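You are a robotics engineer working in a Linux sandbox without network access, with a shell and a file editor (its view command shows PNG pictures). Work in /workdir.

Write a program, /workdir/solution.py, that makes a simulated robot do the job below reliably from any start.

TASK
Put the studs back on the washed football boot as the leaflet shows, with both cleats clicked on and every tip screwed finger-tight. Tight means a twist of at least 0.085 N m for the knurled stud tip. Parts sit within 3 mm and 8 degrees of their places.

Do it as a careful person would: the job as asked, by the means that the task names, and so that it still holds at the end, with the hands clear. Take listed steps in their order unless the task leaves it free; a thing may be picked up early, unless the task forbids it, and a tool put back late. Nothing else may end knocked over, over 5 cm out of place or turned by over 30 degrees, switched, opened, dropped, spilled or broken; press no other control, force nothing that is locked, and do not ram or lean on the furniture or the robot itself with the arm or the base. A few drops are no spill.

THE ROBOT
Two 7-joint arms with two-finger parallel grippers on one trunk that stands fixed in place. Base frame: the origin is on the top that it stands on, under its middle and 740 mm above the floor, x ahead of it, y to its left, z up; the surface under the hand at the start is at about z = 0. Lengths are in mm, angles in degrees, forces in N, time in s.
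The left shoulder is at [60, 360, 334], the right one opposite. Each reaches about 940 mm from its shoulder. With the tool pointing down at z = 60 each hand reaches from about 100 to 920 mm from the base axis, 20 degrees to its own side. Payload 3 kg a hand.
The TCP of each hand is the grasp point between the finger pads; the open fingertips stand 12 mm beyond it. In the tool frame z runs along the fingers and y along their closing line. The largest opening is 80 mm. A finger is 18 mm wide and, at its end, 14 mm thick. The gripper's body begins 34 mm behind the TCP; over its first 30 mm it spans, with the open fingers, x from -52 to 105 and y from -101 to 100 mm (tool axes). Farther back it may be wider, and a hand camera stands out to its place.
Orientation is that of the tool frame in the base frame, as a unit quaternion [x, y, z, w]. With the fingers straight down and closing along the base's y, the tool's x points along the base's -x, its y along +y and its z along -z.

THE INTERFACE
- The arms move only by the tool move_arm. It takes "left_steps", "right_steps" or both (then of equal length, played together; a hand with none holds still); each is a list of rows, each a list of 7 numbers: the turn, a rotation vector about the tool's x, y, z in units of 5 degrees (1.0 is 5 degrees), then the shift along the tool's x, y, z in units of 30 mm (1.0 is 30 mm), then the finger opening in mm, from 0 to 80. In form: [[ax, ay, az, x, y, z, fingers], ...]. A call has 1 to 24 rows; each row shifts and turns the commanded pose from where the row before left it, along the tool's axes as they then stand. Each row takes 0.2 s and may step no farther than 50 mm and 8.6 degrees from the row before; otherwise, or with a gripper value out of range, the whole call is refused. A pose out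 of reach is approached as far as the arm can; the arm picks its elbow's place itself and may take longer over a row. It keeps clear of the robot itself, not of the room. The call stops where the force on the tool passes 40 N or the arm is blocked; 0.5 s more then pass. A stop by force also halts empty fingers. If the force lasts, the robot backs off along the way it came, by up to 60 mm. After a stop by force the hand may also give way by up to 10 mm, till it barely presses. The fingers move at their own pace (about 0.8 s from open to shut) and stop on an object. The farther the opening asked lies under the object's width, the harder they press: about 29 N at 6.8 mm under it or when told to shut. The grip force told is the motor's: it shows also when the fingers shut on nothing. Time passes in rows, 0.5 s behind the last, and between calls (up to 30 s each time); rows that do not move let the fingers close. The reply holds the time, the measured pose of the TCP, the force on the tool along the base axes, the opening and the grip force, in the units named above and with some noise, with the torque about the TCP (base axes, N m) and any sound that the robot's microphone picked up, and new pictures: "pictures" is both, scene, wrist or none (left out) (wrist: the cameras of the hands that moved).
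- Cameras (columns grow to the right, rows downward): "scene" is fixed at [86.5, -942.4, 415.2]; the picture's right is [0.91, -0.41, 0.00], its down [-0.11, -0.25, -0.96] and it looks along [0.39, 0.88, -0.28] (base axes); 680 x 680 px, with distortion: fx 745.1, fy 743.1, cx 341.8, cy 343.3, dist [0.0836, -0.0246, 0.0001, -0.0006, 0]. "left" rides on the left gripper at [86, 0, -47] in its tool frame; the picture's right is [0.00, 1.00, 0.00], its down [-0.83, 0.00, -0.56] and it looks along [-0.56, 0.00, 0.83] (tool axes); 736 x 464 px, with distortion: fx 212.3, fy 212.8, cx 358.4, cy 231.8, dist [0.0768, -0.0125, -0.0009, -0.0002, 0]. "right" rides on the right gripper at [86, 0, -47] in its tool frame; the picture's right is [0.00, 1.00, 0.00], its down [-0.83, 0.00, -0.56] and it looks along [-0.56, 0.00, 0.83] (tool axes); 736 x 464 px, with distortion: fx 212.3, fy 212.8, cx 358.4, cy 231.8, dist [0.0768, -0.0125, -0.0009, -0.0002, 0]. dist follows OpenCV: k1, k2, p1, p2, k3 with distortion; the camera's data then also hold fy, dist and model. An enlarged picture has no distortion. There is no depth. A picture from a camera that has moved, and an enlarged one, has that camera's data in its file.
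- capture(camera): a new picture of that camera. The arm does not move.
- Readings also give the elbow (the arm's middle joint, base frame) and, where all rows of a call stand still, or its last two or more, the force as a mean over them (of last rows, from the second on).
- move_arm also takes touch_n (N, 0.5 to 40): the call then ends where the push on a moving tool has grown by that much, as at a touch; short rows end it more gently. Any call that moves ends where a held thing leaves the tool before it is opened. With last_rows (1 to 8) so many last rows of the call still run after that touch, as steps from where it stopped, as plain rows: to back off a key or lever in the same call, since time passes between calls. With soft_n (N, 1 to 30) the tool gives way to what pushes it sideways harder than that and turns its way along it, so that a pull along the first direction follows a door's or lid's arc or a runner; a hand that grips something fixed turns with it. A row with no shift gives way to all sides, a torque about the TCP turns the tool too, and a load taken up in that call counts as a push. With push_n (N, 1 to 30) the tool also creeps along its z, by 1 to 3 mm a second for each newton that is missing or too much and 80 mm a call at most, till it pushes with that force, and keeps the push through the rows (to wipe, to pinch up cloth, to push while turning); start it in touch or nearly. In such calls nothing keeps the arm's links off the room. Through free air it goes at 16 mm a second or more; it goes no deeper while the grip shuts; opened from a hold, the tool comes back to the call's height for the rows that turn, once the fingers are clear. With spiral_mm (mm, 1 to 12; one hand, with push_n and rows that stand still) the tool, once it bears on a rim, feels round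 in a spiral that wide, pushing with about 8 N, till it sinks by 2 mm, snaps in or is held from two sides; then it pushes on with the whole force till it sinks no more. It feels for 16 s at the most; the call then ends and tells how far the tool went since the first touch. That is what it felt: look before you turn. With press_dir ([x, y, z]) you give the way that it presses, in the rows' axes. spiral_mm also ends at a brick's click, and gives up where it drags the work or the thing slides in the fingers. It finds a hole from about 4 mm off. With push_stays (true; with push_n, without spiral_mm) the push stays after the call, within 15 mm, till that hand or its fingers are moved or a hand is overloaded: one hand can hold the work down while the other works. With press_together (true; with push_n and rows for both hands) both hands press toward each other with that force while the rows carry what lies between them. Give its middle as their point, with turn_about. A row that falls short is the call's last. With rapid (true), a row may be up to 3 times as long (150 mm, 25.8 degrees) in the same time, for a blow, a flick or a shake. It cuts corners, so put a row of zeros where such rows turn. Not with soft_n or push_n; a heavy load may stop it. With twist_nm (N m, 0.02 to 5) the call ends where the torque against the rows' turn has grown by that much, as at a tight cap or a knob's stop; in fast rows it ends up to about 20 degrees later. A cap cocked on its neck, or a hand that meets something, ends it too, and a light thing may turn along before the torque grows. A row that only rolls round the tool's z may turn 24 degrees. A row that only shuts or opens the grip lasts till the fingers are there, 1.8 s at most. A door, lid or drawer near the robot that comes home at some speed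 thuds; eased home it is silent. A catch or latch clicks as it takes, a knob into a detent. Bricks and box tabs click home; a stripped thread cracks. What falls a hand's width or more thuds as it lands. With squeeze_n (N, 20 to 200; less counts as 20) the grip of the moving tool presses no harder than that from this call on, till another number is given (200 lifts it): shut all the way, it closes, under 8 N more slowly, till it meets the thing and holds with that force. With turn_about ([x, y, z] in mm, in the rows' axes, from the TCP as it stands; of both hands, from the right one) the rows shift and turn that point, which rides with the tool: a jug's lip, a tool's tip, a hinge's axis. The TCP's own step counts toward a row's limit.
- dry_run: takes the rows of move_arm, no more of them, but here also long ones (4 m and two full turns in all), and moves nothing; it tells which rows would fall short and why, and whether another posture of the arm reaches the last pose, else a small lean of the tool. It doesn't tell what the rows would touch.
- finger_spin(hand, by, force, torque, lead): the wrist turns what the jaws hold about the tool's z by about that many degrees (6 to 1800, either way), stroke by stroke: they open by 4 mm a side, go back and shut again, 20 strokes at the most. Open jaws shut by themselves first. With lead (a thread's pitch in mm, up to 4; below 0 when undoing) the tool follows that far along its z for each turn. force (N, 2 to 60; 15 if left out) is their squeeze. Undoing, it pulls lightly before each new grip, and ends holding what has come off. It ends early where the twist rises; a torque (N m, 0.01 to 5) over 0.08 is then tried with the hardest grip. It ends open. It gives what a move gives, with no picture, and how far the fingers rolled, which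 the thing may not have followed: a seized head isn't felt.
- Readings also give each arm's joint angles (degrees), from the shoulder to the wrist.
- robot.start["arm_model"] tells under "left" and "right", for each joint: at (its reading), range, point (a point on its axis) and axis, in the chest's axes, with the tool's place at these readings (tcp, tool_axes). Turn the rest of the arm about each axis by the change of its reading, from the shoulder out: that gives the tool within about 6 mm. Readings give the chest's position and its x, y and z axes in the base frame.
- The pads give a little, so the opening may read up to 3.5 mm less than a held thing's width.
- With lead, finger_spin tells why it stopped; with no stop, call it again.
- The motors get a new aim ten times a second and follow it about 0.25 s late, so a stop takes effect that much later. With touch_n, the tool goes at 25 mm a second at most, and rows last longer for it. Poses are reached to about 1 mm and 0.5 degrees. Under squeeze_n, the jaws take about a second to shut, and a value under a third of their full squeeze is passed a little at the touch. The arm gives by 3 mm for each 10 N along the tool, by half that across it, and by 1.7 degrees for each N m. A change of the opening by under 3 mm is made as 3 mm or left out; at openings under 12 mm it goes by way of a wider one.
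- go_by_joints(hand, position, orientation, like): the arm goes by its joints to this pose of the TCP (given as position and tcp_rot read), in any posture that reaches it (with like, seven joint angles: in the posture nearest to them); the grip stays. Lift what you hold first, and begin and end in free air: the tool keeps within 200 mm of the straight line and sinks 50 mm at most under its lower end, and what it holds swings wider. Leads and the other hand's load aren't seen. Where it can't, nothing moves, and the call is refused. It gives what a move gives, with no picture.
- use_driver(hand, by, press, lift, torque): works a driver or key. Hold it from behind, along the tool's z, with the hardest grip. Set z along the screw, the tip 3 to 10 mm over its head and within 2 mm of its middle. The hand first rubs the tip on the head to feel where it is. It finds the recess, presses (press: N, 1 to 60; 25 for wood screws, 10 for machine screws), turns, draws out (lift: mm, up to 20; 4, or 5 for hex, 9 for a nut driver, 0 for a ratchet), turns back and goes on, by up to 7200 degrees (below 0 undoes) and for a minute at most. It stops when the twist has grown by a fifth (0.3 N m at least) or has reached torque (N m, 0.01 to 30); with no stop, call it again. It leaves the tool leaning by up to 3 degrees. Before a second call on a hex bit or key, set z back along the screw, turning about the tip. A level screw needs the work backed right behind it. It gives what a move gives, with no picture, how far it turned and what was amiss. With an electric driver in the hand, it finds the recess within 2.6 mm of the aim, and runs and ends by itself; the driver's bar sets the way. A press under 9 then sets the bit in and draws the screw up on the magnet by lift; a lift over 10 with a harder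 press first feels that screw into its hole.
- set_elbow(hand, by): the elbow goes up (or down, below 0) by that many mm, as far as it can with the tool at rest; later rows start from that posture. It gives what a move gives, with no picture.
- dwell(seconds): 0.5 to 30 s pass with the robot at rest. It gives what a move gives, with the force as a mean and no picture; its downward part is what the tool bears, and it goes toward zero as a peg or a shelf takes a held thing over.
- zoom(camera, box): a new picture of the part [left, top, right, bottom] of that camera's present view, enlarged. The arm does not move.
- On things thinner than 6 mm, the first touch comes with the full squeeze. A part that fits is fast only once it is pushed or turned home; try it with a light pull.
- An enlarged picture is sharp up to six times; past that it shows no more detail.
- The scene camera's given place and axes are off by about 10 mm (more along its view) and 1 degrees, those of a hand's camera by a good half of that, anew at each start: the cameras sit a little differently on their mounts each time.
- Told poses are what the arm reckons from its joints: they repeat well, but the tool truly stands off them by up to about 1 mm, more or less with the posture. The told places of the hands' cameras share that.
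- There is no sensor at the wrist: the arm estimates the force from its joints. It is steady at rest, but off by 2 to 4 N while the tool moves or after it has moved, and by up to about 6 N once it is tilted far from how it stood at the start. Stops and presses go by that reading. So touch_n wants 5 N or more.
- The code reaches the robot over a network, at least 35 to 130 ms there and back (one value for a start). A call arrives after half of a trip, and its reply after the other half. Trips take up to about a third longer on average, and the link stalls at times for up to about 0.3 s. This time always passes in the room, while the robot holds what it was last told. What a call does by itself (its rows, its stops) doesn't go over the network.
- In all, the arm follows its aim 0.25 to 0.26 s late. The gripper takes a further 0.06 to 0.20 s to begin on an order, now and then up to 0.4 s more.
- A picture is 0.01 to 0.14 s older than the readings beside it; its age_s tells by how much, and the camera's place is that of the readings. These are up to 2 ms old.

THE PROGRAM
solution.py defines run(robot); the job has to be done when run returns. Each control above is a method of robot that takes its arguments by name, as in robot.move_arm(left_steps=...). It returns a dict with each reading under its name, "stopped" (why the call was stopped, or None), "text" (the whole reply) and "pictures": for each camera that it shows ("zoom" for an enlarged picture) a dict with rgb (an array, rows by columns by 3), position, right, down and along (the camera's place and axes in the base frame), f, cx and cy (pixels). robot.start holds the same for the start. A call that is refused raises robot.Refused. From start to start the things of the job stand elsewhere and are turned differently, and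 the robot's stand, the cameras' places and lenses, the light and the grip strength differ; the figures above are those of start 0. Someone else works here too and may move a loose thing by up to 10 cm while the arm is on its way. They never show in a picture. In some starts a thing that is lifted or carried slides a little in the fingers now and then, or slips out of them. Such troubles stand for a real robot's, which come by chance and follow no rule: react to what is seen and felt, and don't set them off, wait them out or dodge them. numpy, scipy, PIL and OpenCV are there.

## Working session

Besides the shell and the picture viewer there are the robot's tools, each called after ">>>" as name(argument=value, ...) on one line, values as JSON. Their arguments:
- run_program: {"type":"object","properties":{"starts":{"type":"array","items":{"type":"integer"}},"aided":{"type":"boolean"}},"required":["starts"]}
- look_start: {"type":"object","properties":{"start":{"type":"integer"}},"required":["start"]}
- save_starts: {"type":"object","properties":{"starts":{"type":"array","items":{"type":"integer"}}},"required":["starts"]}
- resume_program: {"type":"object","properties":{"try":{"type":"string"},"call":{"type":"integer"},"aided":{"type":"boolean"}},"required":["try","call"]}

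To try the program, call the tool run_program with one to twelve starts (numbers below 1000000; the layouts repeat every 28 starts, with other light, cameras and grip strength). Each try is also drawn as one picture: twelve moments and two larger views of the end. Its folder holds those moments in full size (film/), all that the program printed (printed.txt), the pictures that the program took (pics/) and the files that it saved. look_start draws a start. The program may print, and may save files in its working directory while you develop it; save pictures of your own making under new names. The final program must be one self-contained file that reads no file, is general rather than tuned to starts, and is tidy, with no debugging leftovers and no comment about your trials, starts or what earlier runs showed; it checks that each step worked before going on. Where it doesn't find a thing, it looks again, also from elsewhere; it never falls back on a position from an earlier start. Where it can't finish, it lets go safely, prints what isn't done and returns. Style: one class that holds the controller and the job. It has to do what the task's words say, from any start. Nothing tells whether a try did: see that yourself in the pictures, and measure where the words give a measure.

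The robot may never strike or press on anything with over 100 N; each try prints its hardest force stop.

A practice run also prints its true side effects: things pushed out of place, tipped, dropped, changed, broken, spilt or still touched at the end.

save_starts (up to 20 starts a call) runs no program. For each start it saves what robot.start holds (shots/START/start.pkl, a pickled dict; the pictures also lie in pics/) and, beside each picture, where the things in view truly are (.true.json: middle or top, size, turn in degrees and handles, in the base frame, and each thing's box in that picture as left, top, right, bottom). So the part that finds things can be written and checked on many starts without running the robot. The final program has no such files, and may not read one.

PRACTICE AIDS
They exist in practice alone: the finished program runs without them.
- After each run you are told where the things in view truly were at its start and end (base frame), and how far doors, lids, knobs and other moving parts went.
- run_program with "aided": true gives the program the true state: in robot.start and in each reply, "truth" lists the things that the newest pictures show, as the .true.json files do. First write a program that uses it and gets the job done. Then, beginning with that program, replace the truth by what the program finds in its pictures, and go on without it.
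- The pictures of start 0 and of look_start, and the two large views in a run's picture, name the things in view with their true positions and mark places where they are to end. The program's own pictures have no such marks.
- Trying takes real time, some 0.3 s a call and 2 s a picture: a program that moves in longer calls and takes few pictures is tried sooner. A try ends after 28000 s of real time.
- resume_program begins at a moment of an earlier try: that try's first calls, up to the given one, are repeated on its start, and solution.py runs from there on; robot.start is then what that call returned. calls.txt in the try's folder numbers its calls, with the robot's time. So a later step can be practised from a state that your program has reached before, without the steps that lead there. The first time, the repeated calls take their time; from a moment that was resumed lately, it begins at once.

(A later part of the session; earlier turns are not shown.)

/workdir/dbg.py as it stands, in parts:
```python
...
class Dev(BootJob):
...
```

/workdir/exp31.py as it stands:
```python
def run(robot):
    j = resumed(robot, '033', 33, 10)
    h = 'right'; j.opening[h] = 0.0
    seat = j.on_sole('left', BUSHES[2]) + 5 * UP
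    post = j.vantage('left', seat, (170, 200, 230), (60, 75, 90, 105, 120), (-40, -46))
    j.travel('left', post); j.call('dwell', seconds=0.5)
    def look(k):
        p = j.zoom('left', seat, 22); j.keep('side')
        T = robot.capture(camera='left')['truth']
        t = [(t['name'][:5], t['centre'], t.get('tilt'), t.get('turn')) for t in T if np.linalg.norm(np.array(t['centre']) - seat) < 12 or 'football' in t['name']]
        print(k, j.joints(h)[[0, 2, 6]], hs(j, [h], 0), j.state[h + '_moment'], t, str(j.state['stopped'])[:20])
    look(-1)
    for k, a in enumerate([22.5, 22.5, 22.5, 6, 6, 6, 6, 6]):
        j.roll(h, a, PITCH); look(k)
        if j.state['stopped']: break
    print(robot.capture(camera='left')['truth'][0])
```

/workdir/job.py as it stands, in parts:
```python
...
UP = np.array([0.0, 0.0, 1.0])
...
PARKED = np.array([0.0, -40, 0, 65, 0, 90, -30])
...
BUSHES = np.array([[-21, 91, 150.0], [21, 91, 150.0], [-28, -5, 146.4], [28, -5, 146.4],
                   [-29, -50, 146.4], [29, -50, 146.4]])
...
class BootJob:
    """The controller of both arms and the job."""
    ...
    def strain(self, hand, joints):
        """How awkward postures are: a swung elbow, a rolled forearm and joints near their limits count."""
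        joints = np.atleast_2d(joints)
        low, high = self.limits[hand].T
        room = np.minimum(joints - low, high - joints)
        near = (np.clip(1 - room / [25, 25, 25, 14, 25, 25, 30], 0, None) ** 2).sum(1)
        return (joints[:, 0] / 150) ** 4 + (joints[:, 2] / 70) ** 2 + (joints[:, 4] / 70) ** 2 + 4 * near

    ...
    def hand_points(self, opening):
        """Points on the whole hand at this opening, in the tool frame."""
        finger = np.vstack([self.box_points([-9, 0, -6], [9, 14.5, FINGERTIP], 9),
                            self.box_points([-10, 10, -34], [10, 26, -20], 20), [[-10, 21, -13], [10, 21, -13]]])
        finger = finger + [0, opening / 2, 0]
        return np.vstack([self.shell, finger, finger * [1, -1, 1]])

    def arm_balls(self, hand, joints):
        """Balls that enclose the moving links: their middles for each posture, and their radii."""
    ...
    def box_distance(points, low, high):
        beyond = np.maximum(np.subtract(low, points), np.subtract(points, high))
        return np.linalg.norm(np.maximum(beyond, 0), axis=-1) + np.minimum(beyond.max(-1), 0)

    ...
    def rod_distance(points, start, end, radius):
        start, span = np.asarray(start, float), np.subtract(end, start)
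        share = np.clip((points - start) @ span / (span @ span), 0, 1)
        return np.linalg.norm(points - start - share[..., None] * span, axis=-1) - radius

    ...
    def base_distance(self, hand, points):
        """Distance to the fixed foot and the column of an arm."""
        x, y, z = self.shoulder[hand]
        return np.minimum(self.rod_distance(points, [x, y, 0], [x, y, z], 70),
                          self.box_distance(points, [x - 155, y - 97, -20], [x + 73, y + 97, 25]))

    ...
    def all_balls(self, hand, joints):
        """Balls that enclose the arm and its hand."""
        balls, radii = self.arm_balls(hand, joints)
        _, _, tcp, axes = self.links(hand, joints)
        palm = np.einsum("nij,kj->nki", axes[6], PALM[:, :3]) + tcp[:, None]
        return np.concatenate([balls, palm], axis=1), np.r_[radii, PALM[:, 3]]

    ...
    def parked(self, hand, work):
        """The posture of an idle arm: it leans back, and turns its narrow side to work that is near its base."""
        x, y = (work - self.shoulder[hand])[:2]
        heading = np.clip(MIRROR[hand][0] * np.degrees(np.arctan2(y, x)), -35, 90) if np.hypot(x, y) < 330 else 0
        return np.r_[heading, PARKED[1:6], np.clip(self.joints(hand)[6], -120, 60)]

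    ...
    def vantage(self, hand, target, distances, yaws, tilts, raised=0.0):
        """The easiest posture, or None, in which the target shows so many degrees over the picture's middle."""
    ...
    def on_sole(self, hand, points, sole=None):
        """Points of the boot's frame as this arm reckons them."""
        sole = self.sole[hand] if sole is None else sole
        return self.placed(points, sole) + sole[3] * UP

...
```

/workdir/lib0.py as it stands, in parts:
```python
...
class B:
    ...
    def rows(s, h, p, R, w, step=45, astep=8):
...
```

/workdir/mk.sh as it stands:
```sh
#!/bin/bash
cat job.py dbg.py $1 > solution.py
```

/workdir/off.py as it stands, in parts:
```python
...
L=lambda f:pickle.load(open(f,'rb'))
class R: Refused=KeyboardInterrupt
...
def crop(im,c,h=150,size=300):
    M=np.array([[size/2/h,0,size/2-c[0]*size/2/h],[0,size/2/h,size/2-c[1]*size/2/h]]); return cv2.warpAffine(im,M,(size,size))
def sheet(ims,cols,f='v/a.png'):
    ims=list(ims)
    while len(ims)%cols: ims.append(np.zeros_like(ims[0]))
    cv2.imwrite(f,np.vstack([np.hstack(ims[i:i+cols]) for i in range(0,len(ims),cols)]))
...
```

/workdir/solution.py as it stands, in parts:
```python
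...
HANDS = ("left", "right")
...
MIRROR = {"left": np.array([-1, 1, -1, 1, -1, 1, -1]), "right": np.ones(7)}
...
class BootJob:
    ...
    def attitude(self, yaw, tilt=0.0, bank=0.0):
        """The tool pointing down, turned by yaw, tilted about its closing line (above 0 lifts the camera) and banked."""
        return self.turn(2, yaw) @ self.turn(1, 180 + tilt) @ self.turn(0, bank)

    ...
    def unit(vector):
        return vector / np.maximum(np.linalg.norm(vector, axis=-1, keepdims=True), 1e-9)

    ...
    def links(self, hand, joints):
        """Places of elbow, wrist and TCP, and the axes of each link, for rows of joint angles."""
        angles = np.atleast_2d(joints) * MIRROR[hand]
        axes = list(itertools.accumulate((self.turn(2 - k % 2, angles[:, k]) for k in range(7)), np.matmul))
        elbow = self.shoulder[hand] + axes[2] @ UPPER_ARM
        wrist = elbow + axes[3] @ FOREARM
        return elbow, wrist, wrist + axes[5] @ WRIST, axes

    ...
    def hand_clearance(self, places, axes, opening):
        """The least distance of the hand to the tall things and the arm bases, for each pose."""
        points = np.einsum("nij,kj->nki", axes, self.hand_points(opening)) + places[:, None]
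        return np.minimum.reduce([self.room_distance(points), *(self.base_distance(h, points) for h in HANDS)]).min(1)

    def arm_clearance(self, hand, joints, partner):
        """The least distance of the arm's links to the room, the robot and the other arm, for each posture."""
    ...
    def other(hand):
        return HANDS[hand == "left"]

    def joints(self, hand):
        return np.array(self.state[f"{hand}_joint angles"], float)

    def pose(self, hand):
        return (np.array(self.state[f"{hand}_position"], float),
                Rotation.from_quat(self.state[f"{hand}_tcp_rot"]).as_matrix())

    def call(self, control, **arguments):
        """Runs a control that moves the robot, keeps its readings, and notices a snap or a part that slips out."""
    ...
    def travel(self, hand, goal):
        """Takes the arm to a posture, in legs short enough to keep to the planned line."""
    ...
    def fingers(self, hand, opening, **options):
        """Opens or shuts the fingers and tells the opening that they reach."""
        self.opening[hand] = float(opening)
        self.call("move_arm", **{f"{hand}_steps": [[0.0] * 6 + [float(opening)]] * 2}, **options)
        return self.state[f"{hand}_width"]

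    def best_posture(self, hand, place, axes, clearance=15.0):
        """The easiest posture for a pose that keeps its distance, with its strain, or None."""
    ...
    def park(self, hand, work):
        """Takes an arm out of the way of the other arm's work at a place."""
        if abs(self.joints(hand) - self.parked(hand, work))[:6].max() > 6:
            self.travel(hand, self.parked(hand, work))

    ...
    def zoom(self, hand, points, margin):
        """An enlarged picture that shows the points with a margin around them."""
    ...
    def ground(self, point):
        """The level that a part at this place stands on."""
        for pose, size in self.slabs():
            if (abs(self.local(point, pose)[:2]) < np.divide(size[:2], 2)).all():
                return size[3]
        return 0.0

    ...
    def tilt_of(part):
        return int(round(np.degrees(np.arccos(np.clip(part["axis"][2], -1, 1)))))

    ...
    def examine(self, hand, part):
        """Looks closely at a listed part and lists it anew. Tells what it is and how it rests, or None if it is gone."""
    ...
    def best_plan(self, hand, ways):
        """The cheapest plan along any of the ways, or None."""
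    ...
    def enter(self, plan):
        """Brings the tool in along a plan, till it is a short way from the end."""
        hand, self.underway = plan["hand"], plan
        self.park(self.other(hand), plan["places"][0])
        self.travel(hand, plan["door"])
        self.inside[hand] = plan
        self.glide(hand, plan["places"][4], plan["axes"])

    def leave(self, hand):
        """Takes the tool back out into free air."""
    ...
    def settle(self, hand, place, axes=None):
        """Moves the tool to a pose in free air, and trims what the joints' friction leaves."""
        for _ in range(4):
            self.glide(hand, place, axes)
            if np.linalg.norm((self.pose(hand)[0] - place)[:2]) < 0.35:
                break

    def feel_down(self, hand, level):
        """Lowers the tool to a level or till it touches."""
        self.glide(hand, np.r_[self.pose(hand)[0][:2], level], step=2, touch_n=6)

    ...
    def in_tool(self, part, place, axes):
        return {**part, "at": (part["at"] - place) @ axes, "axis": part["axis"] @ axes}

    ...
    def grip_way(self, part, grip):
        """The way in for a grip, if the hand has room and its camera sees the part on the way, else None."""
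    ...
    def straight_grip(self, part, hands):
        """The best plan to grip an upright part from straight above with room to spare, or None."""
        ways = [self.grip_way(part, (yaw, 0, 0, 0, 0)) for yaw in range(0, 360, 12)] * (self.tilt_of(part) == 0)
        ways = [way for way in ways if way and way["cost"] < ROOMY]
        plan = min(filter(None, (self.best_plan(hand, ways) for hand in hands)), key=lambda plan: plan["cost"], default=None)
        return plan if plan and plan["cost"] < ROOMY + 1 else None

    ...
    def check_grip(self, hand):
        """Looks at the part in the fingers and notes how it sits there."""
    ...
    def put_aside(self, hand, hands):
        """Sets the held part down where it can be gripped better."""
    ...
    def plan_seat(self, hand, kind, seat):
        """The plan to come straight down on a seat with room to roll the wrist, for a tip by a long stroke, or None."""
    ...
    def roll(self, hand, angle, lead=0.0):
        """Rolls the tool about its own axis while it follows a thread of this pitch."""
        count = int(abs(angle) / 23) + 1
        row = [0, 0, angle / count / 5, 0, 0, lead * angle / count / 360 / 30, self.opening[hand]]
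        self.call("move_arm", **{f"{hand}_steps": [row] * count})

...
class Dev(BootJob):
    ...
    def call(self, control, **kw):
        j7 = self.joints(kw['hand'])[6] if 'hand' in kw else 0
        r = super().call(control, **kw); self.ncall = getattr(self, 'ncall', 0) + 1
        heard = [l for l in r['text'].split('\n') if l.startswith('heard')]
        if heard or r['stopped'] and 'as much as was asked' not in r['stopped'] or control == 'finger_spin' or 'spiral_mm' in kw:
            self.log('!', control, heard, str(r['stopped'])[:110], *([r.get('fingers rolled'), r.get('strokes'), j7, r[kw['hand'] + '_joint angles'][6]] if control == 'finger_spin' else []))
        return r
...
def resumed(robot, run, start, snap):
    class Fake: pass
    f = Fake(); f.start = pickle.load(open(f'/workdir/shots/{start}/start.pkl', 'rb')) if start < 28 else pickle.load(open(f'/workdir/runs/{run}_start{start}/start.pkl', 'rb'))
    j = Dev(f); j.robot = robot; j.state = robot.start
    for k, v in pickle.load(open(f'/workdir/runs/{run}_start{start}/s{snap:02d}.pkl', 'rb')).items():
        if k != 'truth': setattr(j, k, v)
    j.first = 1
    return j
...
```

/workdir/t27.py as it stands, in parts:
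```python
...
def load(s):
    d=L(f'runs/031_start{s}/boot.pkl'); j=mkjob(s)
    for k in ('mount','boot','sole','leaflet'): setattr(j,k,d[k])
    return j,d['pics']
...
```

```bash
cd /workdir && python - <<'E'
from off import *
r=R(); r.start=L('runs/033_start33/start.pkl'); j=BootJob(r)
for k,v in L('runs/033_start33/s10.pkl').items(): setattr(j,k,v)
j.state=dict(j.state); j.state['right_joint angles']=[62.3,-17.5,2,166.5,.6,30.8,-156.2]; j.state['left_joint angles']=list(PARKED); j.opening['right']=0
seat=j.on_sole('left',BUSHES[2])+5*UP
for yaw in range(0,360,15):
  for tilt in (-25,-35,-45):
    for d in (200,260,320):
      p=j.vantage('left',seat,(d,),(yaw,),(tilt,))
      if p is not None: print(yaw,tilt,d,p.round(),j.strain('left',p).round(1)); break
E
```

```text
135 -35 320 [  57.   44.    3.   60.    7.  110. -164.] [0.]
150 -25 320 [  50.   23.    6.   89.    8.   91. -156.] [0.]
150 -35 320 [  47.   36.    8.   74.    9.  102. -156.] [0.]
150 -45 260 [  49.   38.    6.   79.   14.  104. -157.] [0.1]
165 -25 320 [  46.   16.    4.   99.   13.   86. -148.] [0.]
165 -35 320 [  41.   27.    7.   88.   15.   95. -150.] [0.1]
165 -45 260 [  41.   30.    7.   93.   20.   96. -151.] [0.1]
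180 -25 320 [  43.    8.    2.  110.   17.   80. -140.] [0.1]
180 -35 260 [  39.   13.    7.  114.   23.   80. -144.] [0.1]
180 -45 260 [  35.   22.    8.  106.   26.   88. -146.] [0.2]
195 -25 320 [   0.   -1.   41.  122.   22.   74. -133.] [0.4]
195 -35 320 [  31.    8.    5.  117.   26.   80. -139.] [0.2]
195 -45 260 [  34.   13.    3.  120.   34.   80. -144.] [0.2]
210 -25 320 [  36.  -11.    2.  134.   25.   68. -124.] [0.1]
210 -35 320 [  47.   -3.  -15.  132.   31.   72. -133.] [0.3]
210 -45 260 [  50.    3.  -16.  134.   42.   73. -140.] [0.4]
225 -25 320 [  45.  -22.   -9.  147.   25.   61. -110.] [0.1]
225 -35 320 [  35.  -16.   -5.  146.   36.   65. -126.] [0.3]
225 -45 260 [  29.   -8.    3.  148.   50.   64. -136.] [0.5]
240 -25 320 [ 50. -36. -13. 159.  21.  55. -92.] [0.1]
240 -35 320 [  40.  -31.  -11.  161.   36.   56. -112.] [0.3]
240 -45 260 [  40.  -21.   -7.  162.   57.   53. -128.] [0.8]
255 -25 320 [   5.  -58.   32.  166.   54.   73. -100.] [1.5]
255 -45 260 [ -70.   30.   90.  153. -146.  -28.   64.] [8.8]
270 -45 260 [ 100.  -51.  -47.  168.  138.  -14. -180.] [6.1]
315 -25 320 [157. -92. -46. 169. -72. 105.  98.] [8.8]
315 -45 260 [  32.  -57.   57.  165. -130.  -21. -180.] [5.7]
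```

```bash
cd /workdir && sed -i "s/post = j.vantage('left', seat, .*/post = j.vantage('left', seat, (260,), (210,), (-45,))/; s/seat, 22)/seat, 14)/" exp31.py && ./mk.sh exp31.py
```

```text
(no output)
```

>>> resume_program(try="033_start33", call=590, aided=true)

```text
start 33: the program ran to its end; ended at 853 s after 30 calls; force stops 0; side effects: boot tip1 is still touched; picture: runs/036_start33/film.png
truly, at the start (base frame, mm): orange stud collar middle [329.0, 247.0, 21.0], turned -74.0 degrees; orange stud collar middle [343.0, 198.0, 21.0], turned -74.0 degrees; white stud collar middle [356.0, 150.0, 20.0], turned -74.0 degrees; white stud collar middle [370.0, 102.0, 20.0], turned -74.0 degrees; white stud collar middle [378.0, 260.0, 20.0], turned -74.0 degrees; white stud collar middle [391.0, 212.0, 20.0], turned -74.0 degrees; blue cleat middle [166.0, 216.0, 7.0], turned 124.0 degrees; knurled stud tip middle [365.0, -183.0, 8.0], turned 125.0 degrees; knurled stud tip middle [376.0, -395.0, 8.0], turned 119.0 degrees; knurled stud tip middle [183.0, -212.0, 8.0], turned -43.0 degrees; knurled stud tip middle [153.0, -53.0, 8.0], turned -51.0 degrees; knurled stud tip middle [167.0, -105.0, 8.0], turned 71.0 degrees; knurled stud tip middle [362.0, -361.0, 8.0], turned 12.0 degrees; boot leaflet middle [589.0, -287.0, 133.0], turned -91.0 degrees; peg board middle [374.0, 181.0, 10.0], turned -74.0 degrees
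truly, at the end (base frame, mm): orange stud collar middle [258.0, 41.0, 149.0], turned 159.0 degrees; orange stud collar middle [217.0, 41.0, 149.0], turned -69.0 degrees; white stud collar middle [211.0, -55.0, 147.0], turned -164.0 degrees; white stud collar middle [202.0, -94.0, 151.0], turned 74.0 degrees; white stud collar middle [268.0, -100.0, 147.0], turned 51.0 degrees; white stud collar middle [266.0, -54.0, 147.0], turned 68.0 degrees; blue cleat middle [239.0, -77.0, 151.0], turned 169.0 degrees; blue cleat middle [236.0, -139.0, 150.0], turned 28.0 degrees; knurled stud tip middle [259.0, 42.0, 157.0], turned -19.0 degrees; knurled stud tip middle [210.0, -54.0, 156.0], turned -120.0 degrees; knurled stud tip middle [183.0, -212.0, 8.0], turned -43.0 degrees; knurled stud tip middle [153.0, -53.0, 8.0], turned -51.0 degrees; knurled stud tip middle [217.0, 42.0, 156.0], turned 108.0 degrees; football boot middle [239.0, -50.0, 97.0], turned -90.0 degrees; peg board middle [374.0, 181.0, 10.0], turned -74.0 degrees; drilled block middle [270.0, -300.0, 9.0], turned -90.0 degrees
-1 [  62.2    2.  -156.2] p[210.4 -53.7 165.7] F[-1.1 -0.8  6.5] w12.6 g26.4 [0.18, -0.12, 0.11] [('white', [210.0, -55.0, 147.0], 1, None), ('knurl', [211.0, -53.0, 156.0], 12, None), ('footb', [239.0, -51.0, 97.0], 1, None)] None
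0 [  59.1    5.6 -135.9] p[210.2 -53.5 165.7] F[-1.4  2.1  4.6] w12.6 g26.2 [-0.22, 0.03, 0.11] [('white', [211.0, -55.0, 147.0], 1, None), ('knurl', [211.0, -54.0, 156.0], 12, None), ('footb', [239.0, -51.0, 97.0], 1, None)] None
1 [  55.6    9.6 -114.6] p[210.2 -53.5 165.6] F[-0.8  0.6  5.8] w12.6 g25.9 [0.15, 0.0, 0.15] [('white', [210.0, -55.0, 147.0], 1, None), ('knurl', [211.0, -54.0, 156.0], 11, None), ('footb', [239.0, -51.0, 97.0], 1, None)] None
2 [ 52.2  13.6 -93.8] p[210.2 -53.6 165. ] F[-2.8  1.6  5.8] w13.0 g26.4 [-0.06, -0.19, -0.04] [('white', [211.0, -55.0, 147.0], 1, None), ('knurl', [210.0, -54.0, 156.0], 1, None), ('footb', [239.0, -50.0, 97.0], 1, None)] None
3 [ 51.3  14.6 -88.5] p[210.2 -53.6 165. ] F[-3.1 -1.3  7.5] w13.0 g25.6 [-0.15, -0.26, 0.01] [('white', [211.0, -55.0, 147.0], 1, None), ('knurl', [210.0, -54.0, 156.0], 1, None), ('footb', [239.0, -50.0, 97.0], 1, None)] None
4 [ 50.3  15.9 -82.5] p[210.1 -53.5 164.9] F[-1.3  2.2  5.8] w13.0 g26.6 [0.13, -0.11, 0.11] [('white', [211.0, -55.0, 147.0], 1, None), ('knurl', [210.0, -54.0, 156.0], 1, None), ('footb', [239.0, -50.0, 97.0], 1, None)] None
5 [ 49.4  17.  -76.9] p[210.1 -53.5 164.9] F[-1.1 -0.1  3.8] w13.0 g25.9 [0.1, 0.07, 0.13] [('white', [211.0, -55.0, 147.0], 1, None), ('knurl', [210.0, -54.0, 156.0], 1, None), ('footb', [239.0, -50.0, 97.0], 1, None)] None
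6 [ 48.6  17.7 -71.6] p[210.3 -53.6 164.9] F[ 0.6 -1.1  4.2] w13.0 g25.8 [0.0, -0.03, 0.07] [('white', [211.0, -55.0, 147.0], 1, None), ('knurl', [210.0, -54.0, 156.0], 1, None), ('footb', [239.0, -50.0, 97.0], 1, None)] None
7 [ 47.5  19.  -65.8] p[210.3 -53.6 164.9] F[-2.4 -1.6  7. ] w13.0 g25.5 [-0.04, -0.3, 0.06] [('white', [211.0, -55.0, 147.0], 1, None), ('knurl', [210.0, -54.0, 156.0], 1, None), ('footb', [239.0, -50.0, 97.0], 1, None)] None
{'name': 'orange stud collar', 'centre': [258.0, 41.0, 149.0], 'size': [18.0, 17.0, 10.0], 'yaw': 159.0, 'tilt': 1, 'foot_top_z': [144.0, 154.0]}
```

```bash
cd /workdir && python - <<'E'
from off import *
ims=[]
for f in sorted(glob.glob('runs/036_start33/k*_side.pkl'))[:5]+['runs/033_start33/k040_check_grip.pkl']:
    p=L(f); im=np.clip(p['rgb'].astype('f4')[...,::-1]*1.5,0,255).astype('uint8')
    ims.append(crop(im,(368,230),130 if 'side' in f else 230,480))
sheet(ims,3)
E
```

```text
(no output)
```

View /workdir/v/a.png

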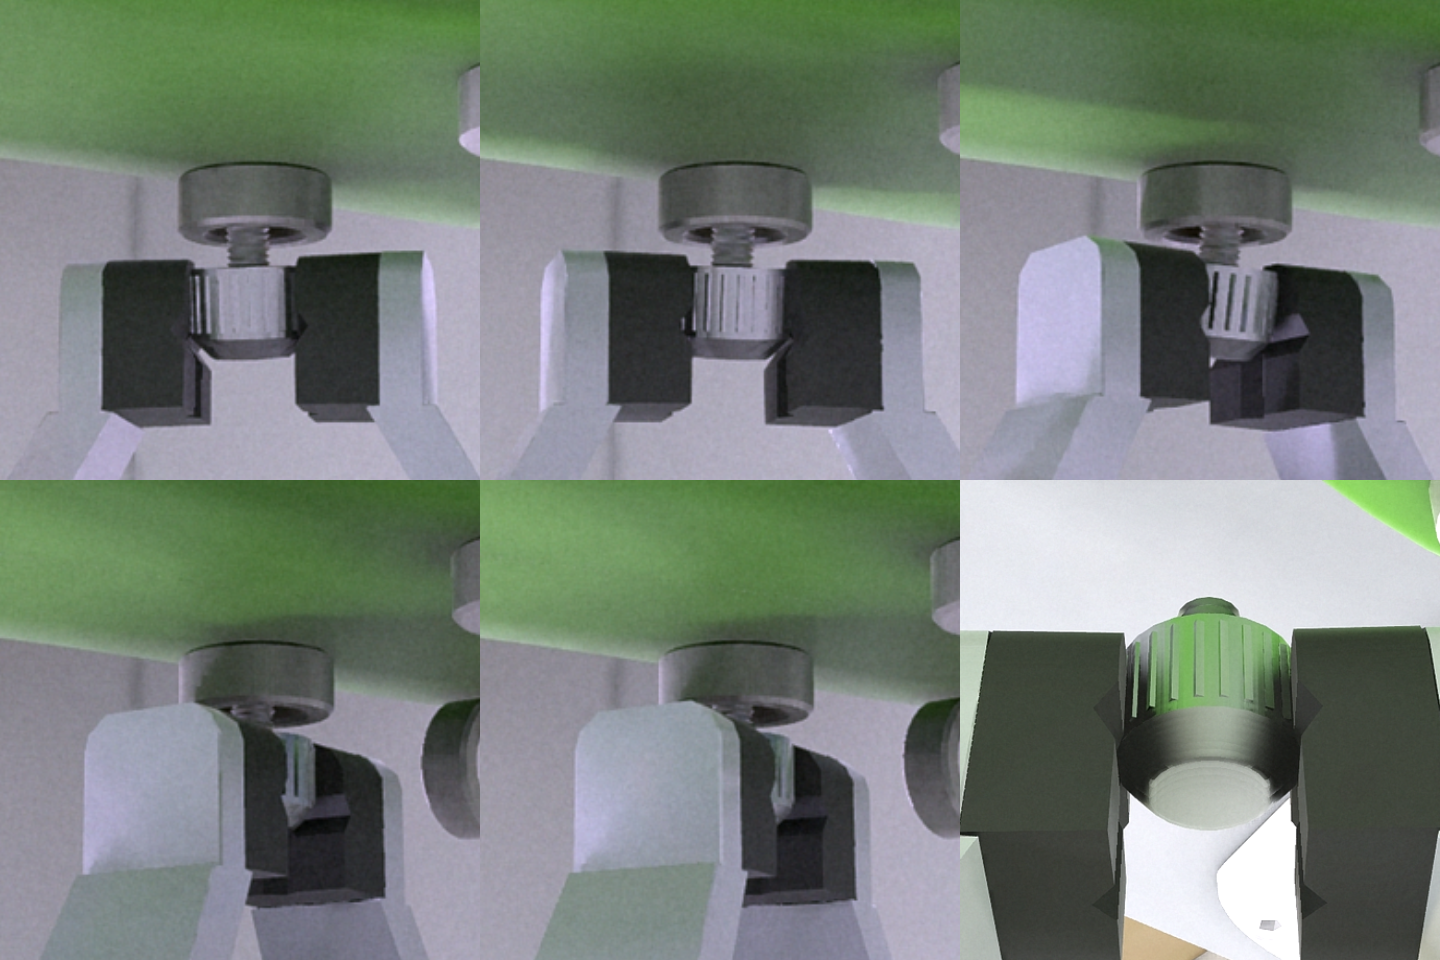

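```bash
cd /workdir
cat > exp32.py <<'E'
def start_id(robot):
    for s in (28, 33, 39, 46, 48, 50):
        if np.allclose(pickle.load(open(f'/workdir/runs/033_start{s}/start.pkl', 'rb'))['right_position'], robot.start['right_position'], atol=.3): return s
def roll_room(j, h):
    low, high = j.limits[h][6]; out = []
    for sign in (1, -1):
        rolls = sign * np.arange(0, 181, 15)
        rolled = j.joints(h) + np.outer(rolls, np.eye(7)[6] * MIRROR[h])
        _, _, tcp, axes = j.links(h, rolled)
        free = ((j.arm_clearance(h, rolled, j.joints(j.other(h))) > 8) & (j.hand_clearance(tcp, axes[6], 24) > 8) & (rolled[:, 6] > low + 15) & (rolled[:, 6] < high - 15))
        out.append(np.r_[0, rolls][np.argmin(np.r_[free, False])])
    return max(out, key=abs)
def shot(j, h, at, m, **kw):
    p = j.zoom(h, at, m); return {**p, 'rgb': p['rgb'].astype('f2'), 'pose': j.pose(h), **kw}
def present(j, h):
    o = j.other(h); sgn = 1 if o == 'left' else -1
    for P in ([400, -60 * sgn, 400], [400, 0, 450], [380, -100 * sgn, 450], [450, 0, 480]):
        P = np.array(P, float)
        for yaw in (90, 105, 120):
            ax = j.attitude(180 + sgn * yaw, -45)
            sight = ax @ j.lens[o]['along']
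            a = j.best_posture(o, P - 230 * sight - ax @ j.lens[o]['position'], ax)
            z = j.unit(-UP + sight * sight[2])
            for y in (sight, -sight):
                axes = np.array([np.cross(y, z), y, z]).T
                b = j.best_posture(h, P - 15 * z, axes)
                if a and b and a[1] + b[1] < 2 and j.arm_clearance(h, b[0][None], a[0])[0] > 5: return a[0], b[0], P
def run(robot):
    s = start_id(robot); j = resumed(robot, '033', s, 0); out = {'mount': j.mount, 'sole': j.sole, 'picks': [], 'seats': []}
    try:
        for h in HANDS:
            for seat in BUSHES[[0, 3, 4]]:
                plan = j.plan_seat(h, 'tip', seat)
                if not plan or plan['stroke'] < 180: continue
                j.fingers(h, 13); j.enter(plan); shots = []
                for a in (0, 90, 90):
                    if a: j.roll(h, a)
                    shots.append(shot(j, h, j.on_sole(h, seat), 20))
                j.roll(h, -180); j.leave(h); out['seats'].append((h, seat, shots))
        shows = {h: present(j, h) for h in HANDS}
        for n, (h, kind) in enumerate([('left', 'tip'), ('right', 'tip')] * 3 + [('left', 'cleat'), ('right', 'white')]):
            plan = next(filter(None, (j.straight_grip(p, [h]) for p in j.loose[::-1] if p['kind'] == kind)), None)
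            if not plan or not shows[h]: continue
            j.fingers(h, plan['opening']); j.enter(plan)
            part = j.examine(h, plan['part'])
            if not part or j.tilt_of(part) or part['kind'] != kind: j.leave(h); continue
            plan = j.best_plan(h, [j.grip_way(part, plan['grip'])])
            if not plan: j.leave(h); continue
            j.inside[h] = plan; j.settle(h, plan['places'][4], plan['axes'])
            rec = {'hand': h, 'part': part, 'shots': [shot(j, h, part['at'], 24)], 'plan': plan['places'][0]}
            room = roll_room(j, h); rec['room'] = room
            for a in [np.sign(room) * 90] * int(abs(room) // 90):
                j.roll(h, a); rec['shots'].append(shot(j, h, part['at'], 24))
            if abs(room) >= 90: j.roll(h, -np.sign(room) * 90 * (abs(room) // 90))
            j.settle(h, plan['places'][1], plan['axes']); rec['above'] = j.pose(h)
            if kind != 'white':
                j.feel_down(h, j.ground(part['at']) + 9); rec['touch'] = j.pose(h), j.state[h + '_ft_force']
                j.settle(h, plan['places'][1], plan['axes'])
            j.feel_down(h, plan['places'][0][2]); rec['open'] = shot(j, h, part['at'], 14)
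            rec['w'] = j.fingers(h, 0); rec['grip'] = shot(j, h, part['at'], 14)
            j.loose = [k for k in j.loose if k is not part]
            j.held[h] = j.in_tool(part, *j.pose(h)); j.leave(h)
            a, b, P = shows[h]
            j.travel(h, b); rec['prior'] = j.held[h]; rec['check'] = j.check_grip(h); rec['inhand'] = {**j.last, 'rgb': j.last['rgb'].astype('f2'), 'pose': j.pose(h)}
            j.travel(j.other(h), a); j.call('dwell', seconds=.5)
            rec['side'] = shot(j, j.other(h), P, 14, held=j.pose(h)); out['picks'].append(rec)
            j.park(j.other(h), P); j.put_aside(h, [h])
    except Exception: traceback.print_exc(limit=-2)
    pickle.dump(out, open('acc.pkl', 'wb')); print(len(out['seats']), len(out['picks']))
E
./mk.sh exp32.py; cat > t31.py <<'E'
import os; os.chdir('/tmp'); import sys; sys.path.insert(0,'/workdir')
from solution import *
class R: Refused=KeyboardInterrupt
for s in (28,33,39,46,48,50):
    r=R(); r.start=pickle.load(open(f'/workdir/runs/033_start{s}/start.pkl','rb'))
    j=resumed(r,'033',start_id(r),0)
    print(s,start_id(r),[ (x[0].round(),x[1].round(),x[2]) if x else None for x in (present(j,h) for h in HANDS)])
E
python t31.py
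```

```text
28 28 [(array([ 59., -38., -24., 143.,  28.,  48., -70.]), array([ 39., -23.,  -1., 133.,   9.,  64.,  35.]), array([400.,  60., 400.])), (array([ 58., -38., -24., 143.,  29.,  48., -70.]), array([  41.,  -23.,   -3.,  133.,    8.,   64., -144.]), array([400., -60., 400.]))]
33 33 [(array([ 58., -38., -24., 143.,  29.,  48., -70.]), array([ 40., -23.,  -1., 133.,   9.,  64.,  35.]), array([400.,  60., 400.])), (array([ 58., -38., -24., 143.,  29.,  48., -70.]), array([  41.,  -24.,   -3.,  133.,    8.,   64., -144.]), array([400., -60., 400.]))]
39 39 [(array([ 58., -38., -24., 143.,  29.,  48., -70.]), array([ 40., -23.,  -1., 133.,   9.,  64.,  35.]), array([400.,  60., 400.])), (array([ 57., -38., -23., 143.,  29.,  48., -70.]), array([  41.,  -24.,   -3.,  133.,    8.,   64., -144.]), array([400., -60., 400.]))]
46 46 [(array([ 58., -38., -24., 143.,  29.,  48., -70.]), array([ 40., -23.,  -2., 133.,   9.,  64.,  35.]), array([400.,  60., 400.])), (array([ 58., -38., -23., 143.,  29.,  48., -70.]), array([  41.,  -23.,   -3.,  133.,    8.,   64., -144.]), array([400., -60., 400.]))]
48 48 [(array([ 59., -38., -24., 143.,  28.,  48., -70.]), array([ 40., -23.,  -1., 133.,   9.,  64.,  35.]), array([400.,  60., 400.])), (array([ 58., -38., -24., 143.,  29.,  48., -70.]), array([  41.,  -23.,   -3.,  133.,    8.,   64., -144.]), array([400., -60., 400.]))]
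50 50 [(array([ 58., -38., -24., 143.,  28.,  48., -70.]), array([ 39., -23.,  -1., 133.,   9.,  64.,  35.]), array([400.,  60., 400.])), (array([ 58., -38., -24., 143.,  29.,  48., -70.]), array([  41.,  -23.,   -2.,  133.,    8.,   64., -144.]), array([400., -60., 400.]))]
```

```bash
cd /workdir && grep -n -B2 "travel RAISED" runs/033_start{39,46,48}/log.txt | grep -v "^--" | sed 's/runs.033_start//; s/.log.txt//' | sed -E 's/plan_fetch.*-> /plan_fetch -> /' | cut -c1-200 | head -40; grep -n -B2 "fingers met" runs/033_start{46,48}/log.txt | grep -v "mount_part" | sed 's/runs.033_start//; s/.log.txt//' | sed -E 's/plan_fetch.*-> /plan_fetch -> /' | cut -c1-230
```

```text
39-38-290  mount_part RAISED Trouble('the orange collar has shifted in the fingers') 
39-39-291   check_grip right -> (orange [3.6 1.  9.3]  0.64) k12 w16.3 T orang[ 1.7  3.3 -1.8]/0 
39:40:297   travel RAISED Trouble('the orange collar slipped out of the fingers') p[475.6  -5.9 264.8] F[-2.1  0.8 -1.9] w0.0 g34.2 [  32.7    4.6    7.6  123.1    0.5   53.5 -138.9]
39-146-1098  mount_part tip [ 28.   -5.  146.4] -> None DONE boot[288.9 -50.8   0. ] cpu5
39-147-1098   plan_fetch -> <l [201  52   0  -5  10] c3.9 (tip [ 223.2 -137.2    8. ]  1.27)>  cpu12
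39:148:1130   travel RAISED Trouble('the left arm was held up on its way') p[ 192.2 -148.8   70.4] F[ 1.2  0.9 -0.2] w20.7 g0.0 [ 97.6  33.8  -8.9 117.6 -51.5  62.  -31.4]
46-165-1359   survey [236.9 205.6  24. ] -> None {'block': '[ 224.4 -248.6  112.2]', 'peg board': '[195.7 199.1  58.6]'} t[ 187 -174]1.5 t[ 260 -132]1.1 
46-166-1359   plan_fetch -> <r [287  42   3  -6  10] c15.4 (tip [ 187.3 -173.7    8. ]  1.51)>  cpu9
46:167:1392   travel RAISED Trouble('the right arm was held up on its way') p[ 234.2 -227.6   73.8] F[-0.2 -0.5 -0.8] w21.0 g0.0 [-77.9  59.9  78.  164.6 120.6 -20.5 -49.7]
46-169-1392  mount_part RAISED Trouble('the right arm was held up on its way') 
46-170-1392   plan_fetch -> <r [287  42   3  -6  10] c17.4 (tip [ 187.3 -173.7    8. ]  1.51)>  cpu8
46:171:1408   travel RAISED Trouble('the right arm was held up on its way') p[ 233.5 -226.9   74. ] F[ 0.8 -0.8  0.5] w21.0 g0.0 [-77.6  59.6  78.  164.8 120.6 -20.1 -49.4]
46-173-1408  mount_part RAISED Trouble('the right arm was held up on its way') 
46-174-1408   plan_fetch -> <r [287  42   3  -6  10] c19.4 (tip [ 187.3 -173.7    8. ]  1.51)>  cpu8
46:175:1423   travel RAISED Trouble('the right arm was held up on its way') p[ 233.5 -226.9   74. ] F[ 0.8 -0.8  0.6] w21.0 g0.0 [-77.6  59.6  78.  164.8 120.6 -20.1 -49.4]
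46-177-1423  mount_part RAISED Trouble('the right arm was held up on its way') 
46-178-1423   plan_fetch -> <r [287  42   3  -6  10] c21.4 (tip [ 187.3 -173.7    8. ]  1.51)>  cpu8
46:179:1438   travel RAISED Trouble('the right arm was held up on its way') p[ 233.5 -226.9   74. ] F[ 0.9 -0.8  0.5] w21.0 g0.0 [-77.6  59.6  78.  164.8 120.6 -20.1 -49.4]
46-181-1438  mount_part RAISED Trouble('the right arm was held up on its way') 
46-182-1438   plan_fetch -> <r [287  42   3  -6  10] c23.4 (tip [ 187.3 -173.7    8. ]  1.51)>  cpu8
46:183:1453   travel RAISED Trouble('the right arm was held up on its way') p[ 233.5 -226.9   74. ] F[ 0.9 -0.7  0.4] w21.0 g0.2 [-77.6  59.6  78.  164.8 120.6 -20.1 -49.4]
46-185-1453  mount_part RAISED Trouble('the right arm was held up on its way') 
46-186-1453   plan_fetch -> <r [287  42   3  -6  10] c25.4 (tip [ 187.3 -173.7    8. ]  1.51)>  cpu8
46:187:1469   travel RAISED Trouble('the right arm was held up on its way') p[ 233.5 -226.9   74. ] F[ 0.9 -0.7  0.3] w21.0 g0.1 [-77.6  59.6  78.  164.8 120.6 -20.1 -49.4]
48-16-141  mount_part cleat [  0.  -27.  147.3] -> None DONE boot[290.1   1.5   0.2] 
48-17-141   plan_fetch -> <r [128  -8   0  -6   9] c3.8 (cleat [220.6 368.4   7. ]  1.52)>  
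48:18:159   travel RAISED Trouble('the right arm was held up on its way') p[234.1 359.3  73.4] F[ 2.4 -1.3  1.4] w21.2 g0.1 [ 52.   55.6  30.2  81.8 -26.   44.5 -39.6]
48-62-426  mount_part orange [ 21.  91. 150.] -> None DONE boot[288.7   1.8   0.8] 
48-63-426   plan_fetch -> <l [84  0  0  0  0] c2.0 (tip [ 255.6 -363.7    8. ]  1.55)>  
48:64:445   travel RAISED Trouble('the left arm was held up on its way') p[ 263.3 -362.6   76.6] F[-2.4  2.5 -2.4] w21.0 g0.0 [  50.5   62.    36.2   70.3  -37.5   59.2 -183. ]
46-27-193   plan_fetch -> <r [108   0   0   0   0] c0.2 (orange [181.8 232.7   5. ]  1.60)>  
46-28-204   examine right -> (orange [184.6 246.2   5. ]  2.00) k7 w24.1 T orang[  3.4 -13.2  16. ]/0 
46:29:207   pick RAISED Trouble('the fingers met something beside the orange collar') p[184.9 246.1  22.9] F[0.6 0.4 1.6] w24.1 g0.1 [ 76.5  40.4   1.8 109.7  -2.5  30.  -24. ]
--
48-21-159   plan_fetch -> <l [312  16   0  -6   9] c3.7 (cleat [220.6 368.4   7. ]  1.52)>  
48-22-182   examine left -> (cleat [222.9 369.    7. ]  2.00) k4 w21.0 T blue [-0.9 -0.   0. ]/0 
48:23:191   pick RAISED Trouble('the fingers met something beside the cleat') p[224.3 365.5  30. ] F[-2.5  1.1 -1.1] w21.0 g0.0 [ -23.1   30.6   48.5  168.   102.   -29.7 -124.2]
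48-25-192   plan_fetch -> <r [128 -16   0   6   9] c2.9 (cleat [222.9 369.    7. ]  2.00)>  
48-26-216   examine right -> (cleat [223.1 369.1   7. ]  2.00) k5 w21.2 T blue [-1.1 -0.1  0. ]/0 
48:27:228   pick RAISED Trouble('the fingers met something beside the cleat') p[227.8 363.1  34.6] F[ 1.4 -0.5  0.3] w21.2 g0.0 [ 45.5  63.   37.2  82.8 -31.3  36.8 -40.9]
48-29-228   plan_fetch -> <l [128 -16   0   6   9] c3.7 (cleat [223.1 369.1   7. ]  2.00)>  
48-30-255   examine left -> (cleat [223.5 368.2   7. ]  2.00) k6 w21.0 T blue [-1.5  0.8  0. ]/0 
48:31:264   pick RAISED Trouble('the fingers met something beside the cleat') p[228.8 361.8  24.1] F[-4.4  2.  -0.6] w21.0 g0.1 [ -4.1  26.2  33.  165.4 110.1 -21.5  47.4]
--
48-67-445   plan_fetch -> <l [84  0  0  0  0] c4.0 (tip [ 255.6 -363.7    8. ]  1.55)>  
48-68-453   examine left -> (tip [ 255.3 -363.9    8. ]  2.00) k18 w21.0 T knurl[-0.3 -0.1  0. ]/0 
48:69:463   pick RAISED Trouble('the fingers met something beside the tip') p[ 261.4 -363.    29.2] F[-3.7  1.7  2. ] w21.0 g0.4 [  52.    66.9   34.5   67.9  -38.9   56.3 -183.2]
```

```bash
cd /workdir && cat > t32.py <<'E'
from off import *
cases=[(39,'left',[97.6,33.8,-8.9,117.6,-51.5,62,-31.4]),(46,'right',[-77.6,59.6,78,164.8,120.6,-20.1,-49.4]),(48,'right',[52,55.6,30.2,81.8,-26,44.5,-39.6]),(48,'left',[50.5,62,36.2,70.3,-37.5,59.2,-183]),
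(48,'left',[-23.1,30.6,48.5,168,102,-29.7,-124.2]),(48,'right',[45.5,63,37.2,82.8,-31.3,36.8,-40.9]),(48,'left',[-4.1,26.2,33,165.4,110.1,-21.5,47.4]),(48,'left',[52,66.9,34.5,67.9,-38.9,56.3,-183.2]),(33,'right',[-85.3,-26.8,116.1,81.2,-163.4,-32.8,20.2])]
for s,h,q in cases:
    r=R(); r.start=L(f'runs/033_start{s}/start.pkl'); j=BootJob(r)
    for k,v in L(f'runs/033_start{s}/s00.pkl').items(): setattr(j,k,v)
    q=np.array(q); _,_,tcp,ax=j.links(h,q); P=j.hand_points(21); pts=P@ax[6][0].T+tcp[0]
    mast=lambda p:np.minimum.reduce([j.rod_distance(p,[-10,0,0],[-10,0,40],62),j.box_distance(p,[-125,-30,80],[68,30,112]),j.rod_distance(p,[-20,0,110],[-200,0,800],30)])
    b,rad=j.arm_balls(h,q); o=j.other(h); ob,orad=j.all_balls(o,j.parked(o,tcp[0]))
    out=[]
    for name,f in (('mast',mast),('own',lambda p:j.base_distance(h,p)),('oth',lambda p:j.base_distance(o,p)),('otharm',lambda p:(np.linalg.norm(p[:,None]-ob[0],axis=-1)-orad).min(1)),('ownarm',lambda p:(np.linalg.norm(p[:,None]-b[0,:10],axis=-1)-rad[:10]).min(1))):
        d=f(pts); e=f(b[0,10:])-rad[10:]
        out.append(f'{name} {d.min():.0f}{P[d.argmin()].round().astype(int) if d.min()<60 else ""}/{e.min():.0f}#{e.argmin()+10}')
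    print(s,h,tcp[0].round(),' '.join(out))
print(j.limits)
E
python t32.py; sed -n 1,8p runs/033_start46/log.txt | cut -c1-420
```

```text
39 left [ 192. -149.   71.] mast 51[  -9 -102  -90]/21#10 own 330/276#10 oth 35[  -6  104 -128]/38#22 otharm 134/53#22 ownarm 170/-56#12
46 right [ 233. -227.   74.] mast 222/312#16 own 26[ -10 -102 -104]/74#10 oth 485/544#16 otharm 473/494#16 ownarm 72/-56#12
48 right [235. 359.  73.] mast 263/219#14 own 546/404#14 oth 28[ -30  102 -104]/37#19 otharm 99/20#19 ownarm 188/-56#12
48 left [ 263. -362.   76.] mast 317/239#10 own 591/421#10 oth 29[   6  104 -128]/36#16 otharm 102/24#16 ownarm 186/-56#12
48 left [225. 365.  30.] mast 254/224#19 own 28[  20 -102  -34]/30#19 oth 529/494#16 otharm 528/462#19 ownarm 102/-56#12
48 right [228. 362.  34.] mast 253/207#15 own 530/397#14 oth 28[-20 102 -34]/57#19 otharm 138/59#19 ownarm 187/-56#12
48 left [229. 362.  24.] mast 252/213#19 own 28[-20 102 -34]/46#19 oth 527/491#18 otharm 543/453#19 ownarm 143/-56#12
48 left [ 262. -363.   29.] mast 311/223#10 own 585/424#10 oth 28[   6  104 -128]/35#16 otharm 139/46#16 ownarm 186/-56#12
33 right [541.  95. 460.] mast 477/355#10 own 473/412#14 oth 373/385#10 otharm 348/342#10 ownarm 143/-56#12
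{'left': array([[-164.,  164.],
       [ -99.,   99.],
       [-164.,  164.],
       [   6.,  174.],
       [-164.,  164.],
       [ -33.,  179.],
       [-209.,  119.]]), 'right': array([[-164.,  164.],
       [ -99.,   99.],
       [-164.,  164.],
       [   6.,  174.],
       [-164.,  164.],
       [ -33.,  179.],
       [-209.,  119.]])}
25  get_bearings left -> None mount[-0.99, -0.46, 4.11, 0.21, -0.3, -0.48] sole[290.6 -48.9   0.4   0.9] leaf[ 488.6 -282.2    8. ] 
55  get_bearings right -> None mount[2.8, -5.36, -3.67, 0.3, -0.01, -0.02] sole[289.9 -48.8   0.3   0.3] leaf[ 489.3 -287.2    8. ] 
88  survey [[ 189.9  -48.8]
 [ 359.9  201.2]
 [ 409.9  -48.8]
 [ 359.9  -> None {'block': '[ 223.7 -248.4  112.9]'} w[253 250]1.7 w[226 205]1.7 w[133 155]1.7 w[155 188]1.7 t[ 277 -220]1.7 t[ 353 -110]1.6 o[182 233]1.6 o[209 277]1.6 t[403 -95]1.5 c[436 224]1.5 c[444  83]1.5 t[ 186 -174]1.5 t[ 415 -302]1.4 t[ 352 -197]1.4 t[179 120]1.2 t[205 163]1.2 t[335 -71]1.1 cpu15
88   plan_fetch (cleat [436.4 224.5   7. ]  1.54) (cleat [444.5  82.9   7. ] -> <l [240   0   0   0   0] c0.0 (cleat [436.4 224.5   7. ]  1.54)>  
115   examine left -> (cleat [437.7 224.3   7. ]  2.00) k1 w20.7 T blue [-0.7 -0.3  0. ]/0 
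```

```bash
cd /workdir
cat > exp33.py <<'E'
def rows_to(j, h, poses):
    here, now = j.pose(h); rows = []
    for place, axes in poses:
        rows.append([*Rotation.from_matrix(now.T @ axes).as_rotvec(degrees=True) / 5, *now.T @ (place - here) / 30, 21]); here, now = place, axes
    return np.array(rows).tolist()
def run(robot):
    j = Dev(robot); h = 'left'
    j.park('right', np.array([250, -360, 0]))
    ax = j.attitude(84); j.travel(h, j.best_posture(h, np.array([330, -300, 330.]), ax)[0])
    r = robot.dry_run(left_steps=rows_to(j, h, [(np.array([x, -360, z]), ax) for x, z in ((330, 100), (280, 100), (260, 100), (240, 100), (200, 100))]))
    print(r['text']); print([k for k in r if 'left_' not in k and 'right_' not in k])
    r = robot.dry_run(left_steps=rows_to(j, h, [(np.array([x, y, z]), ax) for x, y, z in ((330, -100, 300), (230, 0, 100), (200, 0, 100), (170, 0, 100), (140, 0, 100))]))
    print(r['text'])
E
./mk.sh exp33.py
```

```text
(no output)
```

>>> run_program(starts=[0])

```text
start 0: the program ran to its end; ended at 10 s after 6 calls; force stops 0; side effects: none; picture: runs/037_start0/film.png
truly, at the start (base frame, mm): orange stud collar middle [228.0, 296.0, 21.0], turned -89.0 degrees; orange stud collar middle [229.0, 246.0, 21.0], turned -89.0 degrees; white stud collar middle [230.0, 197.0, 20.0], turned -89.0 degrees; white stud collar middle [231.0, 147.0, 20.0], turned -89.0 degrees; white stud collar middle [278.0, 298.0, 20.0], turned -89.0 degrees; white stud collar middle [279.0, 248.0, 20.0], turned -89.0 degrees; blue cleat middle [423.0, 10.0, 7.0], turned -38.0 degrees; blue cleat middle [212.0, 94.0, 7.0], turned 157.0 degrees; knurled stud tip middle [442.0, -40.0, 8.0], turned 111.0 degrees; knurled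 stud tip middle [209.0, -88.0, 8.0], turned 74.0 degrees; knurled stud tip middle [293.0, -284.0, 8.0], turned -156.0 degrees; knurled stud tip middle [364.0, 63.0, 8.0], turned -22.0 degrees; knurled stud tip middle [230.0, -172.0, 8.0], turned 124.0 degrees; knurled stud tip middle [250.0, -392.0, 8.0], turned 78.0 degrees; boot leaflet middle [644.0, -278.0, 133.0], turned -85.0 degrees
truly, at the end (base frame, mm): orange stud collar middle [228.0, 296.0, 21.0], turned -89.0 degrees; orange stud collar middle [229.0, 246.0, 21.0], turned -89.0 degrees; white stud collar middle [230.0, 197.0, 20.0], turned -89.0 degrees; white stud collar middle [231.0, 147.0, 20.0], turned -89.0 degrees; white stud collar middle [278.0, 298.0, 20.0], turned -89.0 degrees; white stud collar middle [279.0, 248.0, 20.0], turned -89.0 degrees; blue cleat middle [423.0, 10.0, 7.0], turned -38.0 degrees; blue cleat middle [212.0, 94.0, 7.0], turned 157.0 degrees; knurled stud tip middle [442.0, -40.0, 8.0], turned 111.0 degrees; knurled stud tip middle [209.0, -88.0, 8.0], turned 74.0 degrees; knurled stud tip middle [293.0, -284.0, 8.0], turned -156.0 degrees; knurled stud tip middle [364.0, 63.0, 8.0], turned -22.0 degrees; knurled stud tip middle [230.0, -172.0, 8.0], turned 124.0 degrees; knurled stud tip middle [250.0, -392.0, 8.0], turned 78.0 degrees; drilled block middle [379.0, -274.0, 9.0], turned -105.0 degrees; football boot middle [290.0, -50.0, 96.0], turned -90.0 degrees
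left hand would fall short: row 4, 5 (row 4: the arm would meet the robot's body; short by 23.0 mm and 0.0 degrees; no clear posture reaches the last pose from here)
['stopped', 'text', 'left hand would fall short', 'pictures']
every row is in reach
```

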